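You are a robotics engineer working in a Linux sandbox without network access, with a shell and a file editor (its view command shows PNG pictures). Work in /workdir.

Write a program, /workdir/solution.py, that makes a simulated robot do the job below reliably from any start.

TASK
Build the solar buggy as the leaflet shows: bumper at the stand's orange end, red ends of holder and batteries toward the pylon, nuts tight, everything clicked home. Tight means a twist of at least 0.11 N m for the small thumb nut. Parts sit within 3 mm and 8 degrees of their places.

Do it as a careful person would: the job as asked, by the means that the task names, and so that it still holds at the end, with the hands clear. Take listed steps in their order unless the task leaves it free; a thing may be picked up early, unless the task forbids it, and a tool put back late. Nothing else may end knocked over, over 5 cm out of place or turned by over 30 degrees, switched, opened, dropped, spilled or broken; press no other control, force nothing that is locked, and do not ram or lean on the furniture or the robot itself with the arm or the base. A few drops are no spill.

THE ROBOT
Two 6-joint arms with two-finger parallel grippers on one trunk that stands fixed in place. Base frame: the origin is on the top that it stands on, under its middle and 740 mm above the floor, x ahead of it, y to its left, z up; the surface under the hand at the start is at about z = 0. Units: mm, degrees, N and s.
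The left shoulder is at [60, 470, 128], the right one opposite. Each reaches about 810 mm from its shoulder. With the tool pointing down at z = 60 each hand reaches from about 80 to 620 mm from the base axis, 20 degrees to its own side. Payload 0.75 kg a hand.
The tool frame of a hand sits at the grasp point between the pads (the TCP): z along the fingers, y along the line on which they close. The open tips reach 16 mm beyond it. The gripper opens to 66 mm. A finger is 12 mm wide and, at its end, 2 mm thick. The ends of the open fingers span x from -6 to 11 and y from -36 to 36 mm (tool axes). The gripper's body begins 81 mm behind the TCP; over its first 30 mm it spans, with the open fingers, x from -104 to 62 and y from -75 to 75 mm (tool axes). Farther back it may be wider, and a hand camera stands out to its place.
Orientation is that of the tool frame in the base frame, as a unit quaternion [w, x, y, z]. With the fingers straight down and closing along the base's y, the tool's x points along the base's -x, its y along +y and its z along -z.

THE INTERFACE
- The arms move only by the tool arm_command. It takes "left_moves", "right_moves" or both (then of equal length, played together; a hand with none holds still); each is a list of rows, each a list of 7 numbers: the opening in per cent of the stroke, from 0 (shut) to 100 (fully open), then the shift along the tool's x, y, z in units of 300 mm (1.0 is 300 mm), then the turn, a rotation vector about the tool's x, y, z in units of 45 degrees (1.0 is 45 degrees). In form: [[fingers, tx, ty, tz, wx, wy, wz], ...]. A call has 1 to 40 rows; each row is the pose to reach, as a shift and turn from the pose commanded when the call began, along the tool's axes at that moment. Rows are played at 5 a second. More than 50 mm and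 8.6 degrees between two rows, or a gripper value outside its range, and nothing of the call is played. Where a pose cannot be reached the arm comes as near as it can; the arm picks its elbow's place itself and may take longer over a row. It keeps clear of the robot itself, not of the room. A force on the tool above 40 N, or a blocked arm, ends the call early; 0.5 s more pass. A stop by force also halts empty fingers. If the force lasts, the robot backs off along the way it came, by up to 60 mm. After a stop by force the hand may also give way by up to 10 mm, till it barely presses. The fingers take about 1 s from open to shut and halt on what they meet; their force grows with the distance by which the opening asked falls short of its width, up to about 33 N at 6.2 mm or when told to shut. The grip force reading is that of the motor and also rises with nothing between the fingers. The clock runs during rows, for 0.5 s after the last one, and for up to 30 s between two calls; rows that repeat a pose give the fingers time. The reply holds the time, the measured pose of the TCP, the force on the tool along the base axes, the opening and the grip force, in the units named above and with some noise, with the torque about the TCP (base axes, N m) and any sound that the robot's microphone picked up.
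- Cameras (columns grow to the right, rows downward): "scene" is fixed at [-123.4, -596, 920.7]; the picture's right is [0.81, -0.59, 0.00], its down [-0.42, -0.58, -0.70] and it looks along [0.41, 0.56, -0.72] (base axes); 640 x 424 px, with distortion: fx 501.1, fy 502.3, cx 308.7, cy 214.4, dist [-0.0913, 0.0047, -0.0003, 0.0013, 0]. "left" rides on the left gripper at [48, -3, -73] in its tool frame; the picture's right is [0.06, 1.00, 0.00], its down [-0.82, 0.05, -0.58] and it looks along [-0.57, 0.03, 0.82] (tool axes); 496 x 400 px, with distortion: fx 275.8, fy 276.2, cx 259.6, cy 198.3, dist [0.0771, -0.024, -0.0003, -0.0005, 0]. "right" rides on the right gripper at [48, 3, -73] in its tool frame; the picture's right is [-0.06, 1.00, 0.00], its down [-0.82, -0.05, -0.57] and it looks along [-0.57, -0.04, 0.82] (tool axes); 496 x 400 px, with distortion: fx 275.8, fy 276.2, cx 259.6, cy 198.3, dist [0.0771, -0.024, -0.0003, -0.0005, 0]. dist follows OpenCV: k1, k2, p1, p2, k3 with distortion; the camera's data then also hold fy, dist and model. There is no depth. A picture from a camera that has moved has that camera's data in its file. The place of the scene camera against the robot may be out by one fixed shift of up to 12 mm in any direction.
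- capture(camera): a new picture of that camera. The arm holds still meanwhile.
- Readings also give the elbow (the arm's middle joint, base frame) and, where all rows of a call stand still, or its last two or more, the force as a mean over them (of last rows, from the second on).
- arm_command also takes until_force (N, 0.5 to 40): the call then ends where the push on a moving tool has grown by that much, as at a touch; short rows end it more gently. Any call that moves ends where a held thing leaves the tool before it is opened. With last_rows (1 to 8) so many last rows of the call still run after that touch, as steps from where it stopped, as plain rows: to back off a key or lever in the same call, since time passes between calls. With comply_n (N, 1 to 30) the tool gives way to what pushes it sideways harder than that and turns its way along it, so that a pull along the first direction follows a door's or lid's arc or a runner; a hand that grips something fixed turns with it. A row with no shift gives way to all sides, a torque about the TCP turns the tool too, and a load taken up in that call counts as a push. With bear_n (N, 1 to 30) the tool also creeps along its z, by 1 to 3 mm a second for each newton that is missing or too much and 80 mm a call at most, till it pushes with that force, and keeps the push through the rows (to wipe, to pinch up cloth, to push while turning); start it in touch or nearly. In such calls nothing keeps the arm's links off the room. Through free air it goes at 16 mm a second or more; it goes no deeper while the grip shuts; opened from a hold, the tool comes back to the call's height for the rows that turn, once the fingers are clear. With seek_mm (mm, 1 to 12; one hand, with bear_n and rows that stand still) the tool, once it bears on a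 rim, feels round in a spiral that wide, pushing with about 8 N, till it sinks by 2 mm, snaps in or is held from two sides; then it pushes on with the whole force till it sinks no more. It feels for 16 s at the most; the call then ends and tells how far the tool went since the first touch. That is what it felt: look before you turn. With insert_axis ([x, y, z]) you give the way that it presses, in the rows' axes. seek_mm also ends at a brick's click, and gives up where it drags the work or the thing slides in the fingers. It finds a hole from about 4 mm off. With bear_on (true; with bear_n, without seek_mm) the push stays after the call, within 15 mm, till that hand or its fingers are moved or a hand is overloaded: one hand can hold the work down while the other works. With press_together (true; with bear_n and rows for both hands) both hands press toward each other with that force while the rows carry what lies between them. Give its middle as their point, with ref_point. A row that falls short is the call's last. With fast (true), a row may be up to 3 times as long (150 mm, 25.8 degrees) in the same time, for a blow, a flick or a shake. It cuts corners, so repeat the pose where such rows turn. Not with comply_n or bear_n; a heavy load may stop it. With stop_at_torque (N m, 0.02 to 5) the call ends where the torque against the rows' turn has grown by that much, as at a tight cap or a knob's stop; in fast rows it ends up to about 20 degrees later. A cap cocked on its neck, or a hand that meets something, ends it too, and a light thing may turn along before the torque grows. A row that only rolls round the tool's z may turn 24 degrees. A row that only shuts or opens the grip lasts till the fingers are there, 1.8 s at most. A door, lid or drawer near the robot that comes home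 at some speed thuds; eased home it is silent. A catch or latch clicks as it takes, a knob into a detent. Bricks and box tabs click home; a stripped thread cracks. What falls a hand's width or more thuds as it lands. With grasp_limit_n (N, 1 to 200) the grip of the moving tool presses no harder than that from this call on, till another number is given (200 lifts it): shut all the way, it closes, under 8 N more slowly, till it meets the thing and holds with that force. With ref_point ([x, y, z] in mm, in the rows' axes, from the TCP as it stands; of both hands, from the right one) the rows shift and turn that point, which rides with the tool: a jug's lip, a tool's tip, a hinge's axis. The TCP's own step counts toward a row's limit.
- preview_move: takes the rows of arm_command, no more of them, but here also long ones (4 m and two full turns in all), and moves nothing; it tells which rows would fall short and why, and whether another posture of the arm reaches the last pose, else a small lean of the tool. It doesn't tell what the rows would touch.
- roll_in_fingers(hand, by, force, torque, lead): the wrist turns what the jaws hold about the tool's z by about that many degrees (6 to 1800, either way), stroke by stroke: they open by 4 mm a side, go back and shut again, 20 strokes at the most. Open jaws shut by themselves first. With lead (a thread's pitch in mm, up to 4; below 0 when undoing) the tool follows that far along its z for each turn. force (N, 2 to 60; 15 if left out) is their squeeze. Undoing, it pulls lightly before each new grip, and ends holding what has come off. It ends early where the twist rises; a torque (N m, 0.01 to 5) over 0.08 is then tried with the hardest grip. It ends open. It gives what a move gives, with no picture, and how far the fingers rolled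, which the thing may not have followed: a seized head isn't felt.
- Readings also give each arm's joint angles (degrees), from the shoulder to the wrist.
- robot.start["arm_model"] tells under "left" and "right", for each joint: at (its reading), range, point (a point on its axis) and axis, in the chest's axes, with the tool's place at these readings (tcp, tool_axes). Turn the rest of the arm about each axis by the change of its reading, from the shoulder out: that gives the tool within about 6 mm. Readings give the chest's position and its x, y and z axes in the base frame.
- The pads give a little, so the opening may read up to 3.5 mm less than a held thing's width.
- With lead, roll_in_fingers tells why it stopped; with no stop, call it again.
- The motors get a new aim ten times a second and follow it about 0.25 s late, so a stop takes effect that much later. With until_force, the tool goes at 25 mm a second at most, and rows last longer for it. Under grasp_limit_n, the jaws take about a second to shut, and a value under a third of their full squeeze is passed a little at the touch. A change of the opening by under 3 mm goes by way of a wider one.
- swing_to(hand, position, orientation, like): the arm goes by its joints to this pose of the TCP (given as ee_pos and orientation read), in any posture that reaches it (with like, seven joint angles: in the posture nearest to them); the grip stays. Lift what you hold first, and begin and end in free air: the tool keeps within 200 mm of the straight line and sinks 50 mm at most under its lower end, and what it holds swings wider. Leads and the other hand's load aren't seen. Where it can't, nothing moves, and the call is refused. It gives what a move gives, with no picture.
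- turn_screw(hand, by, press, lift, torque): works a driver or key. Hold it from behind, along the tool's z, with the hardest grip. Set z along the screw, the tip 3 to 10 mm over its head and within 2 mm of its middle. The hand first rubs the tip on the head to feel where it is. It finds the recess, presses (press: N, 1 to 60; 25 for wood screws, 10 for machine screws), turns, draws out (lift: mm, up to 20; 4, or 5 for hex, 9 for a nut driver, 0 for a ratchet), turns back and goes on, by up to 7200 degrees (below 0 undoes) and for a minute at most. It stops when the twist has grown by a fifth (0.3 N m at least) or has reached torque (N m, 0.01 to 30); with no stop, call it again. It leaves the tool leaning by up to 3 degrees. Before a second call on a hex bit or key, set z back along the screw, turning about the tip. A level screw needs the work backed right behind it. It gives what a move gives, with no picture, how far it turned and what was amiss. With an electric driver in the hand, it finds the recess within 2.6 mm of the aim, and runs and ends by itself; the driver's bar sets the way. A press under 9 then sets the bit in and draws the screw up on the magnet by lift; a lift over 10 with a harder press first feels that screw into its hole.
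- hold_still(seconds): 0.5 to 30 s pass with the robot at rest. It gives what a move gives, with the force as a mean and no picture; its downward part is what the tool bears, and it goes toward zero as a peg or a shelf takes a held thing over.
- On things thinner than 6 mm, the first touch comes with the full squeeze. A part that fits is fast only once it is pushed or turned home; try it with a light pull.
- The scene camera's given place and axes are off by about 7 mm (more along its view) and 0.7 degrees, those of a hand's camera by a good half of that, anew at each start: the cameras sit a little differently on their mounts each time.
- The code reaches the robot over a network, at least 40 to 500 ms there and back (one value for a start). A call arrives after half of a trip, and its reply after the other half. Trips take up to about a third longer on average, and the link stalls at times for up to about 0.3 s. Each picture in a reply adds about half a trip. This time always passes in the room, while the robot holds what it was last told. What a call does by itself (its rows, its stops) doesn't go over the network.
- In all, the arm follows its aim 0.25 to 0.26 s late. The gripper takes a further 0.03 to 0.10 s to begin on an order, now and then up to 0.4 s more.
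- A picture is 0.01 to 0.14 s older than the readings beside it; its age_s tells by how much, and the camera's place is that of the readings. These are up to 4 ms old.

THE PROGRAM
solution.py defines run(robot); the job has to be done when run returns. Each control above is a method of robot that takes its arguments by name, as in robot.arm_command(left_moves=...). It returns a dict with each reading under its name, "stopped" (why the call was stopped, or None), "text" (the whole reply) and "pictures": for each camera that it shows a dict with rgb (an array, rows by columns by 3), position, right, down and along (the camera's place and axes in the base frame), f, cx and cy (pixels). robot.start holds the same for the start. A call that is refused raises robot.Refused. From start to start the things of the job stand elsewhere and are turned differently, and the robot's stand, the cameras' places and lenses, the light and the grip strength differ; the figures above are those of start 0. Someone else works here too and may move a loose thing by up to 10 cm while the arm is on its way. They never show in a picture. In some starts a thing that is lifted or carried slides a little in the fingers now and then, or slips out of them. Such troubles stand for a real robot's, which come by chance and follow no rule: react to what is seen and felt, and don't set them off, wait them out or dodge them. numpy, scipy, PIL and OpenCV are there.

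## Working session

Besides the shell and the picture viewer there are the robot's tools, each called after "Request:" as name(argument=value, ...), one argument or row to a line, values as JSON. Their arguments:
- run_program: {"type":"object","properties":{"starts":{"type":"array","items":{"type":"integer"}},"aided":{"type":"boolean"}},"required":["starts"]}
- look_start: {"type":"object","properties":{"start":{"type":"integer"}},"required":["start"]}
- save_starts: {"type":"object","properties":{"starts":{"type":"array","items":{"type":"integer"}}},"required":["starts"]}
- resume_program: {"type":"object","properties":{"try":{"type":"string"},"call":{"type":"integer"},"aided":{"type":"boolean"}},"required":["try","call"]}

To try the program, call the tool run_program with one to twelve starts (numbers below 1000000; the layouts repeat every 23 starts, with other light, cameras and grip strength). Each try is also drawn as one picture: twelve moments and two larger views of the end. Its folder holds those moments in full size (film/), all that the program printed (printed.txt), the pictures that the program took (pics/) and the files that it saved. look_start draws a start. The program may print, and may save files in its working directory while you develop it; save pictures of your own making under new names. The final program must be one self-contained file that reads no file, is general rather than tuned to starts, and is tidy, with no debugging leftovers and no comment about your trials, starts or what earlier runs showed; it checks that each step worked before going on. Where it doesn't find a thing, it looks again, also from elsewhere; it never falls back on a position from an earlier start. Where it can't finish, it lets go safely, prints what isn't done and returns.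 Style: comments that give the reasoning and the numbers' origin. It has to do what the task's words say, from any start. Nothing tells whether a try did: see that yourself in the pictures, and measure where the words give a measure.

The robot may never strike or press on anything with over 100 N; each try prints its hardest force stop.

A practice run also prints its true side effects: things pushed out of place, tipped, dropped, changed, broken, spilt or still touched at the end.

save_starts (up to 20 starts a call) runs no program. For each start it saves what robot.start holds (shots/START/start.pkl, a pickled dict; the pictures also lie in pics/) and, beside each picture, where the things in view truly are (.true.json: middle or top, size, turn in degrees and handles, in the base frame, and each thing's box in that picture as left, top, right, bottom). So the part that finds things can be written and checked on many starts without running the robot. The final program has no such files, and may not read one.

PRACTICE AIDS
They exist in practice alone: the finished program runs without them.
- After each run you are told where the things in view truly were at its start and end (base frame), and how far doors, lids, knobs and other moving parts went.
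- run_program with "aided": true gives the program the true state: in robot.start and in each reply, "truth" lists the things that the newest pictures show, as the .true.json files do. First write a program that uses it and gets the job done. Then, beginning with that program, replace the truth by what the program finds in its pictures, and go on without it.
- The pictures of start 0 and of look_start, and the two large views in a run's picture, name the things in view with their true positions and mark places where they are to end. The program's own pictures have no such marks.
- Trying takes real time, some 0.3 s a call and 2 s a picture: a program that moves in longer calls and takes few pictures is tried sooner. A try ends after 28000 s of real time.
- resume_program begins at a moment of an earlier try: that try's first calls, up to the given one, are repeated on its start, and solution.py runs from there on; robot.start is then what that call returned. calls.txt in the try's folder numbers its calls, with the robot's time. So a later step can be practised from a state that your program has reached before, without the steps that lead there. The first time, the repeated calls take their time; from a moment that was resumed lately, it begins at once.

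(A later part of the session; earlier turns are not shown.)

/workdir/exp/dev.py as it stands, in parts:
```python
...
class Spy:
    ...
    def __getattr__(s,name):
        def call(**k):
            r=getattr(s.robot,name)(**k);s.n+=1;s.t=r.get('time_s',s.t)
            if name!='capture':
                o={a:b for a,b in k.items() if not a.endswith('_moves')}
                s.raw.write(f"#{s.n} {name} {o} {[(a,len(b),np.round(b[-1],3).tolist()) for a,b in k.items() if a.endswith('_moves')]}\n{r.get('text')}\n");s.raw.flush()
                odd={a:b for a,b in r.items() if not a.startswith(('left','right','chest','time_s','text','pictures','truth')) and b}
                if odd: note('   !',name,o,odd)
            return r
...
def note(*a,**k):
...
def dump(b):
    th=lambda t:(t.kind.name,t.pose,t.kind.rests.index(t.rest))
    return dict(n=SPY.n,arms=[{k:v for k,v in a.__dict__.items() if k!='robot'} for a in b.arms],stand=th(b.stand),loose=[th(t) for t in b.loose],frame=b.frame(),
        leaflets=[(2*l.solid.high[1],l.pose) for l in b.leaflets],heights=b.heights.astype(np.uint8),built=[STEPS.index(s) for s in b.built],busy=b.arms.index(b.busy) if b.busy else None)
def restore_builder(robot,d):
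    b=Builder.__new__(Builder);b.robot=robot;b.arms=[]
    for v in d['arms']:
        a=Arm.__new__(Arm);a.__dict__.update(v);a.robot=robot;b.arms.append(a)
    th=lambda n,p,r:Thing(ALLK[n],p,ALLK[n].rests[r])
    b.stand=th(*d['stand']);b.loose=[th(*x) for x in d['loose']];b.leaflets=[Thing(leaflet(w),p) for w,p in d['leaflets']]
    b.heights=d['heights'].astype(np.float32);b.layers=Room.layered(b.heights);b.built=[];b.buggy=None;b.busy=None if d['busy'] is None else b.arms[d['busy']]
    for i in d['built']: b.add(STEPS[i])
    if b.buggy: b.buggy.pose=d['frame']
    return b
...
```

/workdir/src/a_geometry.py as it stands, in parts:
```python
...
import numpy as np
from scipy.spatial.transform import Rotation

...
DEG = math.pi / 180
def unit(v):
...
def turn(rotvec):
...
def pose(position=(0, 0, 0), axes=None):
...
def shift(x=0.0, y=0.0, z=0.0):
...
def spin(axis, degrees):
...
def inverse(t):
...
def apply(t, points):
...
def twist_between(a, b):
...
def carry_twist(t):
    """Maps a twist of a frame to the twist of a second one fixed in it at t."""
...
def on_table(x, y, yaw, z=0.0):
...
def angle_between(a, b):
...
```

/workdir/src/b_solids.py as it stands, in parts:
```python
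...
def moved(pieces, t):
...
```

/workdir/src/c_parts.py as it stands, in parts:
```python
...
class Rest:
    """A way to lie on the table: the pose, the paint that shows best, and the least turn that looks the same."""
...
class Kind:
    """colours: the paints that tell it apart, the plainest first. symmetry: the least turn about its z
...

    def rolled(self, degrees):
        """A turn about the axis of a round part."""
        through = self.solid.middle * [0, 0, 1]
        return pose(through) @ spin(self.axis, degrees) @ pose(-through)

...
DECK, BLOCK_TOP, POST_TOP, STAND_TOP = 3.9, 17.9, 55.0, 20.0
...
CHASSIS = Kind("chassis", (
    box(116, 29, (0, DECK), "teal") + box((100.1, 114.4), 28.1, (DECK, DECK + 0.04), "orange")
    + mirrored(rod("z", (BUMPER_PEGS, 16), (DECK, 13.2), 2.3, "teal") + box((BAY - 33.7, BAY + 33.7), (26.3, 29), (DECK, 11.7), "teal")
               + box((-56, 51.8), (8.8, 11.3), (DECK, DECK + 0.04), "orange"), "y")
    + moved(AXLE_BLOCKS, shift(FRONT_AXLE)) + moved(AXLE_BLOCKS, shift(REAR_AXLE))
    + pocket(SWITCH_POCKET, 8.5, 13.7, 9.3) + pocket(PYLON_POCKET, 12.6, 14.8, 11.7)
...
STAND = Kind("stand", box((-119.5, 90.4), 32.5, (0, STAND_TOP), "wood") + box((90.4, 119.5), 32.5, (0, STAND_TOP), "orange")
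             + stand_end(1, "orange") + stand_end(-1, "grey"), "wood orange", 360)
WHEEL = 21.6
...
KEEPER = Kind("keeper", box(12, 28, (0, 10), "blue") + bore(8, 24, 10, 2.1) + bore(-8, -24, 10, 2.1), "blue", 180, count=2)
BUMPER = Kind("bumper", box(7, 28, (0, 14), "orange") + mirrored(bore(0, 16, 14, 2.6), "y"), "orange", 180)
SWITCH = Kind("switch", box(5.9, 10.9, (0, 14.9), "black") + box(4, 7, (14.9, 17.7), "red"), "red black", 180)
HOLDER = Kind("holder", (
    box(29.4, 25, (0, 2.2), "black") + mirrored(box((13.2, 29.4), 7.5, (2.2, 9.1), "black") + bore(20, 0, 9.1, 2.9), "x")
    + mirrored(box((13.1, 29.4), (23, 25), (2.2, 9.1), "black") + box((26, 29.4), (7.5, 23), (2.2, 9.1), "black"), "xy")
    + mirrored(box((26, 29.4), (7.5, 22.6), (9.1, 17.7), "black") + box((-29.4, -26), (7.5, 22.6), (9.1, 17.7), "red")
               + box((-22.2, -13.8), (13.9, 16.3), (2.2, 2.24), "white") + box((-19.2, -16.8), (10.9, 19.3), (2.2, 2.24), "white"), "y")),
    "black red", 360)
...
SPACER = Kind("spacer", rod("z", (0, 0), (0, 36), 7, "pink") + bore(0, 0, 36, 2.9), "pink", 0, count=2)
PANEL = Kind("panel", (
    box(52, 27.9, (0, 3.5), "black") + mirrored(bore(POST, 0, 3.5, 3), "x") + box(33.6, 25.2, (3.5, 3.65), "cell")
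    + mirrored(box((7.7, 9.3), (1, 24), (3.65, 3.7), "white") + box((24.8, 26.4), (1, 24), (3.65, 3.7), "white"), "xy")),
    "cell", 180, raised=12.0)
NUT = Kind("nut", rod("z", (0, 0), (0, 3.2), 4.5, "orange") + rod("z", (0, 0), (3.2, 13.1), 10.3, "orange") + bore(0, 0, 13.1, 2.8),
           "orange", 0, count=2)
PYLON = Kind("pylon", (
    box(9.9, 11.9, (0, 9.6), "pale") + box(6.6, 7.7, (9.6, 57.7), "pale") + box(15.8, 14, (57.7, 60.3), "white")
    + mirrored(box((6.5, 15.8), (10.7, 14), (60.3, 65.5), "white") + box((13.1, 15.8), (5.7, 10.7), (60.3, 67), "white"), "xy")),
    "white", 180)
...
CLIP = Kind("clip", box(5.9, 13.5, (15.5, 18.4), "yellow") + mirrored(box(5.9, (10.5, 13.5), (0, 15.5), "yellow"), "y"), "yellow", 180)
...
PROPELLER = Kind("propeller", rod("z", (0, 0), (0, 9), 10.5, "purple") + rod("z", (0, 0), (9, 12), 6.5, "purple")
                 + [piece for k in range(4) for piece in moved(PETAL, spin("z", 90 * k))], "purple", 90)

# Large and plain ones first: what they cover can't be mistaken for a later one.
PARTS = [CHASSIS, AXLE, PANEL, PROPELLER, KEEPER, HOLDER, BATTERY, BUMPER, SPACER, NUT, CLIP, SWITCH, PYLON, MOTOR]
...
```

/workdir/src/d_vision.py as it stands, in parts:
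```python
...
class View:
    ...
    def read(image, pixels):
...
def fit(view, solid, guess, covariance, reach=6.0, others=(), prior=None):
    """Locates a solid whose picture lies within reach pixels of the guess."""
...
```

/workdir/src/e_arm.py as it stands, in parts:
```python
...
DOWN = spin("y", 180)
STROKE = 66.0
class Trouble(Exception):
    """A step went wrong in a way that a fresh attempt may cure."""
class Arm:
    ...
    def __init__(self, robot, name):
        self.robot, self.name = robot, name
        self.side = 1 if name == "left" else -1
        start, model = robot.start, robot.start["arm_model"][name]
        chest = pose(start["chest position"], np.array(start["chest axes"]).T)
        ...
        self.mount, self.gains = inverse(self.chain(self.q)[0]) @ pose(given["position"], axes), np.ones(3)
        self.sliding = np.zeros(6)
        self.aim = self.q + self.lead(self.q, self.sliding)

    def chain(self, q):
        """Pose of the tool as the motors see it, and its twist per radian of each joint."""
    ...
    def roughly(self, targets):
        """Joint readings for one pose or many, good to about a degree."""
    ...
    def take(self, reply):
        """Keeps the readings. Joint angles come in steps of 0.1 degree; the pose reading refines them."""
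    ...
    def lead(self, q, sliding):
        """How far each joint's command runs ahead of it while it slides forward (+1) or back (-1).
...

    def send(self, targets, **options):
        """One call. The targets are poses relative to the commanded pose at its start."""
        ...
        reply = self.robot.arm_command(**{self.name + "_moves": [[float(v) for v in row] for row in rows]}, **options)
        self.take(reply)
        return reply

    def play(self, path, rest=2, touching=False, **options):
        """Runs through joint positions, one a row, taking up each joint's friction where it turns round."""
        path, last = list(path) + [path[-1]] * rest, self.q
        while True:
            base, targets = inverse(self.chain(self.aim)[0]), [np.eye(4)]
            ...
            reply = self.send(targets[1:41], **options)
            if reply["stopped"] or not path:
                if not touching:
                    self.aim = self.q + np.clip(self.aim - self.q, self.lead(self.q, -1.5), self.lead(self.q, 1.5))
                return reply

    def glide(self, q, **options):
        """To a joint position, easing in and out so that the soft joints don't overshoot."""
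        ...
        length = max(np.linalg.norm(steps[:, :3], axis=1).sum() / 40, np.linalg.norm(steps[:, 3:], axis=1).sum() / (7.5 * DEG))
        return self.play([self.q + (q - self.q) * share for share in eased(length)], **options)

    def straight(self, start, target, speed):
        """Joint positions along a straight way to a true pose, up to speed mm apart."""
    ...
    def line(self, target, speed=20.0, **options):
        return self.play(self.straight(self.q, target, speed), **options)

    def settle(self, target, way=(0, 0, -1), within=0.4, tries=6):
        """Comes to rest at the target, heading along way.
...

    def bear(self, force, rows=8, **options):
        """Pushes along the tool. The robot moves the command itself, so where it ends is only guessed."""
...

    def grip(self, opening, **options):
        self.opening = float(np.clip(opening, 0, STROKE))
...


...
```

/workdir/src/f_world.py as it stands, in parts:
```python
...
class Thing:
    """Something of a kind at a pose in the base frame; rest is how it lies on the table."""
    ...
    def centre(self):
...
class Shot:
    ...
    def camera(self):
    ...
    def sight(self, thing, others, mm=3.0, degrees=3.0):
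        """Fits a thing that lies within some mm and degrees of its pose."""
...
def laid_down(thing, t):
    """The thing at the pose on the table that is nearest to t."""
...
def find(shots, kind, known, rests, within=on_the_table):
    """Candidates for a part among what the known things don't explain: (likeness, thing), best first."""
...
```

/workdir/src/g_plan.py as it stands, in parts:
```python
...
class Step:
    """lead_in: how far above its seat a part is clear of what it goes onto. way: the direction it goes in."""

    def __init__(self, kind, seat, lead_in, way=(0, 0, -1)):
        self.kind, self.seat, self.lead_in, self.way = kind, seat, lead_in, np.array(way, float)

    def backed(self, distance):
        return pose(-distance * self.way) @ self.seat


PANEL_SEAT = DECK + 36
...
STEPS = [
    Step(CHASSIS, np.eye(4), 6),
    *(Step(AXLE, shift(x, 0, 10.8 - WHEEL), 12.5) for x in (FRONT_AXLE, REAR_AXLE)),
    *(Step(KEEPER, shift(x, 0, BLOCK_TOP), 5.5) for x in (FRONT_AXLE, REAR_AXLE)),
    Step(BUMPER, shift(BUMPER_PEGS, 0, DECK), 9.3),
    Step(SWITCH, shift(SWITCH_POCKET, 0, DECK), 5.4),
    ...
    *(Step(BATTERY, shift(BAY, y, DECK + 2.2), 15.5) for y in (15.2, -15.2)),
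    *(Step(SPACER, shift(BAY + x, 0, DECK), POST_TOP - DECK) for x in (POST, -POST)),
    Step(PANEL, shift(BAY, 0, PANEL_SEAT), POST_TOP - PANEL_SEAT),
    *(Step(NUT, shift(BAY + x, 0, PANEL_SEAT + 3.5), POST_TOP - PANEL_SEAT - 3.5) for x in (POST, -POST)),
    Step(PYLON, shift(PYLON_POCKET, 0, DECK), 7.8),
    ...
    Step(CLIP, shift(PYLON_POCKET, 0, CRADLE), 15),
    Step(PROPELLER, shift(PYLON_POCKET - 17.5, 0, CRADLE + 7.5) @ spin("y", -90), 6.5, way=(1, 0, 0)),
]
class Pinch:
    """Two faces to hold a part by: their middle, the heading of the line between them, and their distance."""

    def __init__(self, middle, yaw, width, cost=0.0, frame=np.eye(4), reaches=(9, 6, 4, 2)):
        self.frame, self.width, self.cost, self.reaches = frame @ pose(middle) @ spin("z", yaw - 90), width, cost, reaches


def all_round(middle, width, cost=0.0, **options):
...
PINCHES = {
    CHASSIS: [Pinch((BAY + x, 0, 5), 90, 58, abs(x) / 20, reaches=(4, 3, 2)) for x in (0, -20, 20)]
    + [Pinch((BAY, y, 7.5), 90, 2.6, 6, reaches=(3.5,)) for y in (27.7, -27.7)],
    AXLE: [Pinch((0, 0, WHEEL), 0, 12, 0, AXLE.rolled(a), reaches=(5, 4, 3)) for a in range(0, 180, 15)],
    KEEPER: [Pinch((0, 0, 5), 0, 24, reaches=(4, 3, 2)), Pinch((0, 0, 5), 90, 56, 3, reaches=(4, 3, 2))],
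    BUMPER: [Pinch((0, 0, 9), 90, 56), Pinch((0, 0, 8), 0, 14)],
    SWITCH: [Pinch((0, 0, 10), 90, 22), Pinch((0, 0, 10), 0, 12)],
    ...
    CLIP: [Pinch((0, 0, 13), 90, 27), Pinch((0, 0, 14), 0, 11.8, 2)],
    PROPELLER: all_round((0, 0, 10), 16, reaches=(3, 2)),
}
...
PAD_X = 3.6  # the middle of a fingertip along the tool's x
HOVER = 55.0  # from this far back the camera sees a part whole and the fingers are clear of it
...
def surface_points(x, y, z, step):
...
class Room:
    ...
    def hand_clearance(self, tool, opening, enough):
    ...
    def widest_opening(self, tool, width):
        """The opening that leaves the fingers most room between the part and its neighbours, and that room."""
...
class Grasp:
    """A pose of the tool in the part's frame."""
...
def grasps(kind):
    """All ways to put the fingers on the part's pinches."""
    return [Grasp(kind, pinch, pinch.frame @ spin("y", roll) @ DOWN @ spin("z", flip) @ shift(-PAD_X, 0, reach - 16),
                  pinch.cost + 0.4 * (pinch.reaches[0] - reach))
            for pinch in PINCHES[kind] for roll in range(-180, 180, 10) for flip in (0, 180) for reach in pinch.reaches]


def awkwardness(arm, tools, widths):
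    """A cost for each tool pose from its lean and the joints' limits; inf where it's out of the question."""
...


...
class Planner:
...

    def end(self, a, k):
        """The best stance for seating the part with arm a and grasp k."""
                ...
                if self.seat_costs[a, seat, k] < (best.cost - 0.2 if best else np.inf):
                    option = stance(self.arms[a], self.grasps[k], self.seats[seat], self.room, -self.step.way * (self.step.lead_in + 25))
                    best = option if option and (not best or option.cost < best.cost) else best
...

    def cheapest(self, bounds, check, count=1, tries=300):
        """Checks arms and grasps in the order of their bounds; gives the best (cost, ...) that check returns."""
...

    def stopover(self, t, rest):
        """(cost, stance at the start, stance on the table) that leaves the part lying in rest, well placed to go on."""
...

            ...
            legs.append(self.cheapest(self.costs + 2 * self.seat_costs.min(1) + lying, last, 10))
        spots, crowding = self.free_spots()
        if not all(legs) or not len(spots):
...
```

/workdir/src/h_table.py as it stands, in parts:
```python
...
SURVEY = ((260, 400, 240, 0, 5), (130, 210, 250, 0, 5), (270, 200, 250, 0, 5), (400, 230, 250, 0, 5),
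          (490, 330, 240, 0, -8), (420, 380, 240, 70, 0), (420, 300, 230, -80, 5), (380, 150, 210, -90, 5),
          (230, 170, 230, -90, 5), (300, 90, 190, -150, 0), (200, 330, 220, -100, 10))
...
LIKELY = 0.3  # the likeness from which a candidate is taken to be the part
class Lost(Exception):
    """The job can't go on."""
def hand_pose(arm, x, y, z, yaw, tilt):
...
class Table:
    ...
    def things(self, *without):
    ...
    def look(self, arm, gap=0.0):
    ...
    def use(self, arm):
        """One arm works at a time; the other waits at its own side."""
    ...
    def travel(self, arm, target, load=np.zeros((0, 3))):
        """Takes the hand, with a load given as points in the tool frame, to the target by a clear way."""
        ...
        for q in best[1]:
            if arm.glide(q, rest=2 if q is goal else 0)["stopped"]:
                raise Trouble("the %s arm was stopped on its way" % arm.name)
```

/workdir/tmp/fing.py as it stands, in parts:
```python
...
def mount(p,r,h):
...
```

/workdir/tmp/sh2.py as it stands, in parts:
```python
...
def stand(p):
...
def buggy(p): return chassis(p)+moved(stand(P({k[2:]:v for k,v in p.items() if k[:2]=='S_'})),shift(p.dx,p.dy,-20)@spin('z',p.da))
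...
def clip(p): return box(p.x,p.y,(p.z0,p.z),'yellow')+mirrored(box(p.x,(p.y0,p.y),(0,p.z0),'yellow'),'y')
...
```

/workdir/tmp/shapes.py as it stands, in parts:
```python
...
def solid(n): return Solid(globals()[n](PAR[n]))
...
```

```bash
cd /workdir && python3 - <<'EOF'
import re
def sub(f,a,b,n=1):
    s=open(f).read();assert a in s,(f,a);open(f,'w').write(s.replace(a,b) if n==0 else s.replace(a,b,n))
# ---- arm
f='src/e_arm.py'
sub(f,'''        self.sliding = np.zeros(6)
        self.aim = self.q + self.lead(self.q, self.sliding)

    def chain''','''        self.sounds = ""
        self.assume_at_rest()

    def chain''')
sub(f,'''    def send(self, targets''','''    def assume_at_rest(self):
        """After the robot has moved the command by itself, it is taken to balance the arm."""
        self.sliding = np.zeros(6)
        self.aim = self.q + self.lead(self.q, self.sliding)

    def send(self, targets''')
sub(f,'''        self.take(reply)
        return reply

    def play''','''        self.take(reply)
        self.sounds += str(reply.get("heard") or "")
        if reply["stopped"]:  # a stop sets the command to the measured pose
            self.sliding, self.aim = np.zeros(6), self.q.copy()
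        return reply

    def play''')
sub(f,'''            if reply["stopped"] or not path:
                if not touching:
                    self.aim = self.q + np.clip(self.aim - self.q, self.lead(self.q, -1.5), self.lead(self.q, 1.5))
                return reply
''','''            if reply["stopped"]:
                raise Trouble(reply["stopped"])
            if not path:
                if not touching:
                    self.aim = self.q + np.clip(self.aim - self.q, self.lead(self.q, -1.5), self.lead(self.q, 1.5))
                return
''')
sub(f,"        return self.play([self.q + (q - self.q) * share","        self.play([self.q + (q - self.q) * share")
sub(f,"        return self.play(self.straight(","        self.play(self.straight(")
s=open(f).read();a=s.index('    def bear(');b=s.index('    def grip(')
s=s[:a]+'''    def bear(self, force, way, rows=8, seek=None):
        """Pushes along way (in the base frame); with seek it feels so many mm around for a hole."""
        options = {"seek_mm": seek, "insert_axis": [float(v) for v in self.tool()[:3, :3].T @ way]} if seek else {}
        reply = self.send([np.eye(4)] * rows, bear_n=force, **options)
        self.assume_at_rest()
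        return reply

    def relax(self):
        """Gives way to all sides, so that the arm doesn't spring when the fingers open."""
        self.send([np.eye(4)] * 8, comply_n=1)
        self.assume_at_rest()

'''+s[b:]
open(f,'w').write(s)
sub('src/h_table.py','''            if arm.glide(q, rest=2 if q is goal else 0)["stopped"]:
                raise Trouble("the %s arm was stopped on its way" % arm.name)''','''            arm.glide(q, rest=2 if q is goal else 0)''')
# ---- rests
f='src/c_parts.py'
sub(f,'''    def rolled(self, degrees):''','''    def may_fall(self, *downs, key=None):
        """Adds the rests that a dropped part can come to: the hull's stable faces toward these directions."""
        faces = ConvexHull(self.solid.corners)
        for down in downs:
            corners = faces.points[faces.simplices]
            areas = np.linalg.norm(np.cross(corners[:, 1] - corners[:, 0], corners[:, 2] - corners[:, 0]), axis=1)
            face = faces.equations[np.argmax(areas * (faces.equations[:, :3] @ down > 0.95))]
            axis = np.cross(face[:3], (0, 0, -1))
            tipped = pose(axes=turn((unit(axis) if axis.any() else np.eye(3)[0]) * angle_between(face[:3], (0, 0, -1)) * DEG))
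            x, y, _ = apply(tipped, self.solid.middle)
            self.rests.append(Rest(shift(-x, -y, -face[3]) @ tipped, key or self.colours[0], self.symmetry if down[2] else 360))

    def rolled(self, degrees):''')
sub(f,'''# Large and plain ones first''','''ON_END, ON_SIDE, UPSIDE_DOWN = (1, 0, 0), (0, 1, 0), (0, 0, 1)
KEEPER.may_fall(UPSIDE_DOWN, ON_END)
BUMPER.may_fall(ON_END)
SWITCH.may_fall(ON_END, ON_SIDE, key="black")
HOLDER.may_fall(UPSIDE_DOWN)
SPACER.may_fall(ON_END)
PANEL.may_fall((0, 0, -1))
NUT.may_fall(UPSIDE_DOWN, ON_END)
PYLON.may_fall(ON_END, ON_SIDE)
CLIP.may_fall(ON_END, ON_SIDE, UPSIDE_DOWN)

# Large and plain ones first''')
sub('src/a_geometry.py','from scipy.spatial.transform','from scipy.spatial import ConvexHull\nfrom scipy.spatial.transform')
# ---- plan
f='src/g_plan.py'
sub(f,'''    """lead_in: how far above its seat a part is clear of what it goes onto. way: the direction it goes in."""

    def __init__(self, kind, seat, lead_in, way=(0, 0, -1)):
        self.kind, self.seat, self.lead_in, self.way = kind, seat, lead_in, np.array(way, float)

    def backed(self, distance):
        return pose(-distance * self.way) @ self.seat
''','''    """lead_in: how far out of its seat a part is clear of what it goes onto. It goes in along its own -z."""

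    def __init__(self, kind, seat, lead_in, clicks=True):
        self.kind, self.seat, self.lead_in, self.clicks = kind, seat, lead_in, clicks
''')
sub(f,"Step(CHASSIS, np.eye(4), 6)","Step(CHASSIS, np.eye(4), 6, False)")
sub(f,"- WHEEL), 12.5)","- WHEEL), 12.5, False)")
sub(f,"POST_TOP - DECK)","POST_TOP - DECK, False)")
sub(f,"POST_TOP - PANEL_SEAT),","POST_TOP - PANEL_SEAT, False),")
sub(f,"PANEL_SEAT - 3.5)","PANEL_SEAT - 3.5, False)")
sub(f,", 6.5, way=(1, 0, 0))",", 6.5)")
sub(f,"BUMPER: [Pinch((0, 0, 9), 90, 56), Pinch((0, 0, 8), 0, 14)],","BUMPER: [Pinch((x, 0, 9), 90, 56, abs(x) / 4) for x in (0, 2, -2)] + [Pinch((0, 0, 8), 0, 14)],")
sub(f,"PROPELLER: all_round((0, 0, 10), 16, reaches=(3, 2)),","PROPELLER: [Pinch((0, 0, 10), yaw, 21, reaches=(1.6,), leans=(0, 10, -10)) for yaw in (28, 118)],")
sub(f,'''reaches=(9, 6, 4, 2)):
        self.frame, self.width, self.cost, self.reaches = frame @ pose(middle) @ spin("z", yaw - 90), width, cost, reaches
''','''reaches=(9, 6, 4, 2), leans=range(-180, 180, 10)):
        self.frame = frame @ pose(middle) @ spin("z", yaw - 90)
        self.width, self.cost, self.reaches, self.leans = width, cost, reaches, leans
''')
sub(f,'''    return [Grasp(kind, pinch, pinch.frame @ spin("y", roll) @ DOWN @ spin("z", flip) @ shift(-PAD_X, 0, reach - 16),
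                  pinch.cost + 0.4 * (pinch.reaches[0] - reach))
            for pinch in PINCHES[kind] for roll in range(-180, 180, 10) for flip in (0, 180) for reach in pinch.reaches]
''','''    # A nut has to sit on the axis that the hand rolls about.
    x = 0 if kind is NUT else -PAD_X
    return [Grasp(kind, pinch, pinch.frame @ spin("y", lean) @ DOWN @ spin("z", flip) @ shift(x, 0, reach - 16),
                  pinch.cost + 0.4 * (pinch.reaches[0] - reach))
            for pinch in PINCHES[kind] for lean in pinch.leans for flip in (0, 180) for reach in pinch.reaches]
''')
s=open(f).read();a=s.index('def awkwardness(')
s=s[:a]+'''UP = np.array([0, 0, 1.0])


def awkwardness(arm, tools, widths, out=UP, most_lean=56):
    """A cost for each tool pose from the joints' limits and its lean against out; inf where it's out of the question."""
    cost = np.full(tools.shape[:-2], np.inf)
    lean = np.degrees(np.arccos(np.clip(-tools[..., :3, 2] @ out, -1, 1)))
    tips = (tools[..., 2, 3] + 16 * tools[..., 2, 2] + PAD_X * tools[..., 2, 0] - 5 * np.abs(tools[..., 2, 0])
            - (widths / 2 + 4) * np.abs(tools[..., 2, 1]))
    chosen = (lean < most_lean) & (tips > 0.9)
    margin = np.minimum(*(arm.margin(arm.roughly(tools[chosen] @ shift(z=-back))) for back in (0, HOVER)))
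    cost[chosen] = np.where(margin > 0, (lean[chosen] / 15) ** 2 + 12 / (np.abs(margin) + 4), np.inf)
    return cost


class Stance:
    """An arm with its hand round a part at t: the opening to use, and a cost."""

    def __init__(self, arm, grasp, t, opening, cost):
        self.arm, self.grasp, self.part, self.opening, self.cost = arm, grasp, t, opening, cost


def stance(arm, grasp, t, room, way_out=45 * UP):
    """Checks a grasp on a part at t, which comes or goes by the shift way_out. None where it won't do."""
    tool = t @ grasp.pose
    cost = awkwardness(arm, tool[None], grasp.width, unit(way_out))[0]
    if np.isinf(cost) or arm.margin(arm.roughly(pose(way_out) @ tool)) < 0 or not grasp.fits:
        return None
    opening, clear = room.widest_opening(tool, grasp.width)
    if clear < 0.5 or any(room.hand_clearance(other, opening, 1) < 0.5 for other in (tool @ shift(z=-HOVER), pose(way_out) @ tool)):
        return None
    return Stance(arm, grasp, t, opening, cost + 6 / (clear + 0.5) - 1.3)


class Planner:
    """Chooses arm and grasp for a step, with a stop on the table where no one grasp serves both ends."""

    def __init__(self, arms, step, frame, room):
        self.arms, self.step, self.kind, self.room = arms, step, step.kind, room
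        if self.kind is PROPELLER:  # it may sit on its shaft at any angle
            rolls = [spin("z", a) for a in range(0, 90, 15)]
        else:
            rolls = [self.kind.rolled(a) for a in range(0, 360, 15)] if self.kind.axis else [np.eye(4)]
        self.seats = np.array([frame @ step.seat @ twin @ roll for twin in self.kind.twins for roll in rolls])
        self.out = (frame @ step.seat)[:3, 2]
        self.grasps = grasps(self.kind)
        self.poses, self.widths, self.costs = (np.array([getattr(grasp, name) for grasp in self.grasps])
                                               for name in ("pose", "width", "cost"))
        self.seat_costs = self.bounds(self.seats[:, None], self.out, 3 if self.kind is NUT else 56)
        self._ends = {}

    def bounds(self, t, *lean_limits):
        """The least that each arm's grasps can cost on a part at t."""
        return np.array([awkwardness(arm, t @ self.poses, self.widths, *lean_limits) for arm in self.arms])

'''+s[s.index('    def end(self'):]
s=s.replace("-self.step.way * (self.step.lead_in + 25)","self.out * (self.step.lead_in + 25)")
a=s.index('    def stopover(')
s=s[:a]+'''    def stopover(self, t, rest, held=None):
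        """(cost, stance at the start, stance on the table) that leaves the part lying in rest, well placed to go on.

        held: the stance of a hand that already has the part."""
        level = np.array([on_table(0, 0, yaw) @ rest.pose for yaw in range(0, 360, 30)])

        def leans(lying):
            """What each grasp's lean costs on a part that lies so."""
            usable = np.isfinite(np.min([self.bounds(on_table(330, y, yaw) @ lying).min(0) for y in (250, -250) for yaw in (0, 90)], 0))
            return np.where(usable, (np.degrees(np.arccos(np.clip(-(lying @ self.poses)[:, 2, 2], -1, 1))) / 15) ** 2, np.inf)
        lying = leans(rest.pose)

        def first(a, k):
            start = stance(self.arms[a], self.grasps[k], t, self.room)
            return start and (self.costs[k] + start.cost + lying[k], start, lying[k])

        def last(a, k):
            end = self.end(a, k)
            return end and (self.costs[k] + 2 * end.cost + lying[k], end, lying[k])
        legs = [[(0, held, 0)] if held else self.cheapest(self.costs + self.bounds(t) + lying, first, 10)]
        if rest is self.kind.rests[0]:
            legs.append(self.cheapest(self.costs + 2 * self.seat_costs.min(1) + lying, last, 10))
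'''+s[s.index('        spots, crowding = '):]
open(f,'w').write(s)
EOF
cat >> src/h_table.py <<'EOF'

    def look_around(self, point, distance=210.0, count=4):
        """Pictures of a place from well different sides."""
        room, options = self.room(), {arm: [] for arm in self.arms}
        for arm, yaw, tilt in itertools.product(self.arms, range(0, 360, 30), (-10, 10, 30)):
            axes = (spin("z", yaw) @ DOWN @ spin("y", -tilt))[:3, :3]
            ray = axes @ (-0.31, 0, 0.95)  # through the upper half of the picture, which the fingers leave free
            tool = pose(point - distance * ray - axes @ arm.mount[:3, 3], axes)
            if arm.margin(arm.roughly(tool)) > 4 and room.hand_clearance(tool, STROKE, 20) > 15:
                options[arm].append((tool, ray))
        arm = max(self.arms, key=lambda a: len(options[a]))
        chosen = sorted(options[arm], key=lambda option: option[1][2])[:1]
        while len(chosen) < min(count, len(options[arm])):
            chosen.append(max(options[arm], key=lambda option: min(angle_between(option[1], ray) for _, ray in chosen)))
        return self.tour(arm, sorted((tool for tool, _ in chosen), key=lambda tool: arm.roughly(tool)[5]))

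    def tour(self, arm, tools):
        self.use(arm)
        arm.opening, shots = STROKE, []
        for tool in tools:
            self.travel(arm, tool)
            shots.append(self.look(arm))
        return shots

    def search(self, kind, near):
        """Finds a part that isn't where it was: first round the place near, then on the whole table."""
        shots = []
        for everywhere in (False, True)[near is None:]:
            if everywhere:
                for arm in self.arms:
                    shots += self.tour(arm, [hand_pose(arm, *view) for view in SURVEY])
            else:
                shots += self.look_around(np.r_[near[:2], 10])
            candidates = find(shots, kind, self.things(), kind.rests)
            note("search", kind.name, [(round(l, 2), t.centre().round().tolist(), kind.rests.index(t.rest)) for l, t in candidates[:3]])  # dev
            if candidates and candidates[0][0] > (LIKELY if everywhere else 0.45):
                self.loose.append(candidates[0][1])
                return
        raise Lost("the %s is nowhere to be seen" % kind.name)
EOF
cat > src/i_build.py <<'EOF'


# ------------------------------------------------------------------ building

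STOPOVER_COST = 8.0
BARE_STAND = Kind("stand", moved(STAND.pieces, shift(z=-STAND_TOP)), "wood orange", 360, raised=STAND_TOP)
PADS = shift(PAD_X, 0, 12)  # where the fingers touch a part


class Load:
    """A part in the fingers: its pose in the tool frame, and that pose's covariance."""

    def __init__(self, arm, grasp, t, rest):
        self.arm, self.grasp, self.kind, self.pose, self.rest = arm, grasp, grasp.kind, t, rest
        self.outline = surface_points(*zip(self.kind.solid.low, self.kind.solid.high), 15)
        self.covariance = self.spread([0.8, 0.5, 0.8], [0.7, 1.5, 0.7])

    def points(self):
        return apply(self.pose, self.outline)

    def spread(self, mm, degrees):
        """Covariance from standard deviations at the pads, along the tool's axes."""
        pinched = carry_twist(inverse(PADS) @ self.pose)
        return pinched @ spread(mm, degrees) @ pinched.T

    def is_held(self):
        return self.grasp.width - 5 < self.arm.gap < self.grasp.width + 3

    def measure(self, shot, others):
        """Sees how the part sits in the fingers: as it did, or slid and swung between the pads."""
        if not self.is_held():
            raise Trouble("the %s has left the fingers" % self.kind.name)
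        to_camera, scene = inverse(self.arm.mount), shot.scene(others)
        covariance = self.covariance + self.spread(0.15, 0.2)
        found = fit(shot.view, self.kind.solid, to_camera @ self.pose, covariance, 3, scene)
        loose, steady = self.spread([3, 0.5, 3], [1.5, 8, 1.5]), found.quality
        for swing in (0, -14, 14):
            guess = to_camera @ PADS @ spin("y", swing) @ inverse(PADS) @ self.pose
            slid = fit(shot.view, self.kind.solid, guess, loose, 14, scene)
            if slid.quality > max(steady + 0.07, found.quality):
                found, covariance = slid, loose
        seen = self.arm.mount @ found.pose
        change = twist_between(PADS, seen @ inverse(self.pose) @ PADS)  # dev
        note("in hand", steady, found.quality, found.runs, change[:3], change[3:] / DEG, shot=shot, held=seen)  # dev
        self.pose, self.covariance = seen, np.linalg.inv(np.linalg.inv(covariance) + found.information / 2)


class Builder(Table):
    def __init__(self, robot):
        super().__init__(robot)
        self.built, self.load, self.last_seen = [], None, None

    def frame(self):
        return self.buggy.pose if self.buggy else self.stand.pose @ shift(z=STAND_TOP)

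    def planner(self, step, *without):
        return Planner(self.arms, step, self.frame(), self.room(*without))

    def plan(self, step):
        """The cheapest way on: (thing, stance at the start, stance at the end, the rest there or None for the seat)."""
        options, upright = [], step.kind.rests[0]
        for thing in self.loose:
            if thing.kind is step.kind:
                planner = self.planner(step, thing)
                direct = planner.direct(thing.pose)
                options += [(*direct, thing, None)] if direct else []
                if not direct or direct[0] > 2 * STOPOVER_COST:
                    stop = planner.stopover(thing.pose, upright)
                    options += [(stop[0] + STOPOVER_COST, *stop[1:], thing, upright)] if stop else []
        if not options:
            raise Lost("no way to bring the %s to its place" % step.kind.name)
        cost, start, end, thing, rest = min(options, key=lambda option: option[0])
        note("plan", step.kind.name, start.arm.name, rest is None, cost, thing.pose[:2, 3], start.opening, end.opening, np.degrees(np.arccos(-np.array([(s.part @ s.grasp.pose)[2, 2] for s in (start, end)]))), start.grasp.pose[:3, 3])  # dev
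        return thing, start, end, rest

    def confirm(self, arm, thing):
        """Looks at a part that is about to be picked; gives its pose as this arm sees it."""
        shot = self.look(arm)
        found = shot.sight(thing, self.things(), 2, 3)
        seen = shot.camera() @ found.pose
        note("hover", found.quality, found.likeness, found.runs, (seen - thing.pose)[:3, 3], shot=shot, thing=thing.pose)  # dev
        if found.likeness < 0.42:
            raise Trouble("the %s isn't where it was" % thing.kind.name)
        thing.pose = laid_down(thing, seen).pose
        return pose(seen[:3, 3], thing.pose[:3, :3])

    def pick(self, thing, start):
        arm, grasp = start.arm, start.grasp
        self.use(arm)
        arm.opening = start.opening
        self.travel(arm, start.part @ grasp.pose @ shift(z=-HOVER))
        self.loose.remove(thing)
        self.last_seen = thing.centre()
        arm.line(self.confirm(arm, thing) @ grasp.pose @ shift(z=-22), 10)
        part = self.confirm(arm, thing)
        target = part @ grasp.pose
        arm.settle(target @ shift(z=-16), target[:3, 2], within=0.6)
        arm.line(target, 4)
        if thing.kind is PROPELLER:  # only 2 mm of the hub's wall rise above the blades, so the tips rest on these
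            arm.line(target @ shift(z=2), 2, touching=True)
        note("at grasp", twist_between(target, arm.tool())[:3])  # dev
        arm.grip(0)
        held = inverse(arm.tool()) @ part
        note("shut", arm.gap, grasp.width, twist_between(target, arm.tool())[:3])  # dev
        self.load = Load(arm, grasp, shift(y=-apply(held, grasp.pinch.frame[:3, 3])[1]) @ held, thing.rest)
        if not self.load.is_held():
            raise Trouble("the fingers missed the %s" % thing.kind.name)
        arm.line(shift(z=45) @ arm.tool(), 12)
        self.load.measure(self.look(arm, grasp.width), self.things())

    def put_down(self, end, rest):
        load, arm = self.load, self.load.arm
        self.travel(arm, shift(z=35) @ end.part @ inverse(load.pose), load.points())
        load.measure(self.look(arm, load.grasp.width), self.things())
        target = end.part @ inverse(load.pose)
        arm.line(shift(z=5) @ target, 10)
        arm.line(shift(z=-1) @ target, 2, touching=True)
        note("put down", twist_between(target, arm.tool())[:3])  # dev
        self.loose.append(laid_down(Thing(load.kind, np.eye(4), rest), arm.tool() @ load.pose))
        self.let_go(end.opening)

    def let_go(self, opening):
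        arm, self.load = self.load.arm, None
        was = arm.tool()
        arm.grip(opening)
        note("opened", twist_between(was, arm.tool())[:3], arm.gap)  # dev
        arm.line(was @ shift(z=-HOVER), 10)

    def aim(self, seat):
        """Takes a picture of both the part and what it goes onto; gives the tool's pose for a seated part."""
        load = self.load
        shot = self.look(load.arm, load.grasp.width)
        load.measure(shot, self.things())
        base = self.buggy or Thing(BARE_STAND, self.frame())
        held = Thing(load.kind, shot.tool() @ load.pose)
        found = shot.sight(base, [held] + self.things(None if self.buggy else self.stand), 1.5, 0.7)
        frame = shot.camera() @ found.pose
        change = twist_between(base.pose, frame)  # dev
        note("base", found.quality, found.runs, change[:3], change[3:] / DEG, frame=frame)  # dev
        return frame @ seat @ inverse(load.pose)

    def line_up(self, step, seat, out):
        """Brings the part to just before its seat's mouth; gives the tool's pose for a seated part."""
        arm = self.load.arm
        if step.kind is CHASSIS:  # it hides the stand, so the look is taken from beside it
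            above = arm.tool()
            arm.line(pose(-50 * np.sign(self.frame()[0, 1]) * self.frame()[:3, 1]) @ above)
            target = self.aim(seat)
            arm.line(above)
            arm.settle(pose((step.lead_in + 3) * out) @ target, -out)
            return target
        target = self.aim(seat)
        for _ in range(3):
            arm.settle(pose((step.lead_in + 3.5) * out) @ target, -out)
            target = self.aim(seat)
            off = arm.tool()[:3, 3] - target[:3, 3]
            note("off", off, twist_between(target, arm.tool())[3:] / DEG)  # dev
            if np.linalg.norm(np.cross(off, out)) < 0.6 and np.linalg.norm(twist_between(target, arm.tool())[3:]) < 2 * DEG:
                break
        return target

    def push_home(self, step, target, out):
        """Pushes the part in; tells whether it went home."""
        arm = self.load.arm
        arm.sounds = ""

        def short():
            return (arm.tool()[:3, 3] - target[:3, 3]) @ out

        def report(what):  # dev
            note(what, arm.tool()[:3, 3] - target[:3, 3], arm.force, arm.gap, arm.sounds)  # dev
        depth = max(step.lead_in - 6, -1.0)
        arm.line(pose(depth * out) @ target, 2, touching=True)
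        report("in")  # dev
        if short() > step.lead_in - 2.5 and "snap" not in arm.sounds:
            reply = arm.bear(12, -out, seek=3)
            note("seek", reply["stopped"], reply["text"].splitlines()[-2:])  # dev
            report("sought")  # dev
            if short() > step.lead_in - 2.5 and "snap" not in arm.sounds:
                return False
        if short() > 0.5 and "snap" not in arm.sounds:
            arm.line(pose(-(short() + 1) * out) @ arm.tool(), 3, touching=True)
            report("down")  # dev
        for force in (12, 22):
            if "snap" not in arm.sounds and (step.clicks or short() > 1.5):
                arm.bear(force, -out, 12)
                report("pressed")  # dev
        return "snap" in arm.sounds or short() < 1.5

    def screw_down(self, step, target, out):
        arm = self.load.arm
        arm.line(pose((step.lead_in - 2) * out) @ target, 2, touching=True)
        note("on post", arm.tool()[:3, 3] - target[:3, 3], arm.force)  # dev
        arm.bear(4, -out, 8)
        note("borne", arm.tool()[:3, 3] - target[:3, 3], arm.force)  # dev
        for _ in range(6):
            reply = self.robot.roll_in_fingers(hand=arm.name, by=720, force=15, torque=0.14, lead=1.5)
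            arm.take(reply)
            arm.assume_at_rest()
            note("rolled", arm.tool()[:3, 3] - target[:3, 3], arm.force, arm.gap, reply["text"].splitlines()[-3:], shot=self.look(arm))  # dev
            if reply["stopped"]:
                break
        arm.opening = arm.gap
        return True

    def seat(self, step, end):
        load, arm = self.load, self.load.arm
        seat, out = inverse(self.frame()) @ end.part, (self.frame() @ step.seat)[:3, 2]
        ready = pose((step.lead_in + 25) * out) @ end.part
        self.travel(arm, ready @ inverse(load.pose), load.points())
        for _ in range(3):
            target = self.line_up(step, seat, out)
            if (self.screw_down if step.kind is NUT else self.push_home)(step, target, out):
                break
            arm.relax()
            arm.line(ready @ inverse(load.pose), 5)
        else:
            raise Trouble("the %s won't go into its place" % step.kind.name)
        arm.relax()
        note("relaxed", arm.tool()[:3, 3] - target[:3, 3], arm.force)  # dev
        self.add(step, seat)
        self.let_go(end.opening)
        shot = self.look(arm)
        found = shot.sight(self.buggy, self.things(), 1.5, 0.7)
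        frame = shot.camera() @ found.pose
        own = fit(shot.view, step.kind.solid, found.pose @ seat, spread(1.5, 2), 5, [])  # dev
        change = twist_between(found.pose @ seat, own.pose)  # dev
        note("seated", found.quality, own.quality, change[:3], change[3:] / DEG, shot=shot, frame=frame)  # dev
        self.buggy.pose = laid_down(self.buggy, frame).pose

    def add(self, step, seat):
        self.built.append((step, seat))
        pieces = [piece for done, t in self.built for piece in moved(done.kind.pieces, t)]
        self.buggy = Thing(Kind("buggy", pieces, "teal", 360, raised=STAND_TOP), self.frame())

    def recover(self, step):
        """After a trouble: backs off, and lays a part that is still held on the table."""
        arm, load = self.busy, self.load
        if load:
            self.last_seen = apply(arm.tool() @ load.pose, load.kind.solid.middle)
        if load and not load.is_held():
            self.load, load = None, None
        arm.line(shift(z=40) @ arm.tool(), 10)
        if load:
            held = Stance(arm, Grasp(load.kind, load.grasp.pinch, inverse(load.pose), 0), None, None, 0)
            self.put_down(self.planner(step).stopover(None, load.rest, held)[2], load.rest)

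    def perform(self, step):
        """Does one step of the leaflet, with fresh attempts where something goes wrong."""
        for _ in range(8):
            try:
                to_do = sum(other.kind is step.kind for other in STEPS[len(self.built):])
                while sum(thing.kind is step.kind for thing in self.loose) < to_do:
                    self.search(step.kind, self.last_seen)
                thing, start, end, rest = self.plan(step)
                self.pick(thing, start)
                if not rest:
                    return self.seat(step, end)
                self.put_down(end, rest)
            except Trouble as trouble:
                print("%s; trying again" % trouble)
                note("TROUBLE", trouble, self.busy.tool()[:3, 3])  # dev
                self.recover(step)
        raise Lost("the %s couldn't be fitted" % step.kind.name)
EOF
python3 - <<'EOF'
s=open('/workdir/exp/dev.py').read()
s=s.replace("built=[STEPS.index(s) for s in b.built]","built=[(STEPS.index(s),t) for s,t in b.built]")
s=s.replace("    for i in d['built']: b.add(STEPS[i])","    b.load=b.last_seen=None\n    for i in d['built']: b.add(*((STEPS[i],STEPS[i].seat) if isinstance(i,int) else (STEPS[i[0]],i[1])))")
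s=s.replace("a.robot=robot;","a.robot=robot;a.sounds='';")
s=s.replace("if odd: note('   !',name,o,odd)","if r.get('stopped') or r.get('heard'): note('   !',r.get('heard') or '',(r.get('stopped') or '')[:150])")
open('/workdir/exp/dev.py','w').write(s)
EOF
cat tmp/x3.py tmp/x6.py
```

```text
from w1 import *
def chart(k,log=print):
    arms,shots=setup(k);t0=time.time()
    known=[find_landmark(shots,kind) for kind in (STAND,CHASSIS)]
    adjust(arms,shots,6);resight(shots,known,known,3);adjust(arms,shots)
    L=find_leaflets(shots);txt=''
    for kind in PARTS[1:]:
        c=find(shots,kind,known+L,kind.rests[:1])
        txt+=f' {kind.name[:3]} '+','.join(f'{100*l:.0f}' for l,t in c[:kind.count])+'|'+','.join(f'{100*l:.0f}' for l,t in c[kind.count:][:1])
        new=[t for l,t in c[:kind.count] if l>.3];known+=new
        resight(shots,new,known+L,4);adjust(arms,shots,3)
    resight(shots,known,known+L,2);adjust(arms,shots)
    L=find_leaflets(shots);H=clutter(shots,known+L)
    bad=''
    for t in truth(k):
        kind,T=truepose(t);c=[x for x in known if x.kind is kind]
        e=min(([np.linalg.norm((x.pose-T)[:2,3]),np.linalg.norm(twist_between(T,kind.nearest_twin(x.pose,T))[3:])/DEG] for x in c),default=[99,99])
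        if e[0]>12 or e[1]>6: bad+=f' {kind.name}:{e[0]:.0f}/{e[1]:.0f}'
    log(k,round(time.time()-t0),txt,'L',[(round(l.pose[0,3]),round(l.pose[1,3]),round(heading(l.pose)),round(2*l.solid.high[1])) for l in L],'BAD'+bad if bad else '')
    return arms,shots,known,L,H
def job(k):
    arms,shots,known,L,H=chart(k)
    return [a.errors for a in arms],[s.twist for s in shots],[(t.kind.name,t.pose) for t in known],[(2*l.solid.high[1],l.pose) for l in L],H
if __name__=='__main__':
    ks=list(map(int,sys.argv[1:])) or range(20)
    old=pickle.load(open('chart.pkl','rb')) if os.path.exists('chart.pkl') else {}
    old.update(zip(ks,multiprocessing.Pool(2).map(job,ks,1)));pickle.dump(old,open('chart.pkl','wb'))
from w1 import *
CH=pickle.load(open('chart.pkl','rb'))
def world(k):
    rb=Rb(k);arms=[Arm(rb,n) for n in ('left','right')];E,TW,TH,L,H=CH[k]
    for a,e in zip(arms,E):a.errors=e
    return arms,[Thing(KINDS[n],p) for n,p in TH],[Thing(leaflet(w),p) for w,p in L],Room.layered(H)
def job(k):
    arms,things,L,H=world(k);stand=things[0];loose=things[1:];frame=stand.pose@shift(z=STAND_TOP);built=[];txt='';t0=time.time()
    for step in STEPS[:-1]:
        best=None
        for th in [t for t in loose if t.kind is step.kind]:
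            room=Room([stand,ROBOT]+L+built+[t for t in loose if t is not th],H)
            P=Planner(arms,step,frame,room);p=P.direct(th.pose)
            if not p or p[0]>22:
                o=P.stopover(th.pose,th.kind.rests[0])
                if o and (not p or o[0]+8<p[0]):
                    p2=P.direct(o[2].part);p=(o[0]+8,o[1],p2[1].arm.name[0]+f'{p2[0]:.0f}' if p2 else 'NO')
            if not best or (p and (not best[0] or p[0]<best[0][0])): best=p,th
        if not best: txt+=f' {step.kind.name[:3]}:MISSING';continue
        p,th=best;loose.remove(th)
        built.append(Thing(step.kind,frame@step.seat))
        txt+=f' {step.kind.name[:3]}:'+(f'{p[1].arm.name[0]}{p[0]:.0f}'+('>'+p[2] if isinstance(p[2],str) else '') if p else f'NO({th.pose[0,3]:.0f},{th.pose[1,3]:.0f})')
    print(k,round(time.time()-t0),stand.pose[:2,3].round(),txt,flush=True)
if __name__=='__main__':
    multiprocessing.Pool(2).map(job,list(map(int,sys.argv[1:])) or range(20),1)
```

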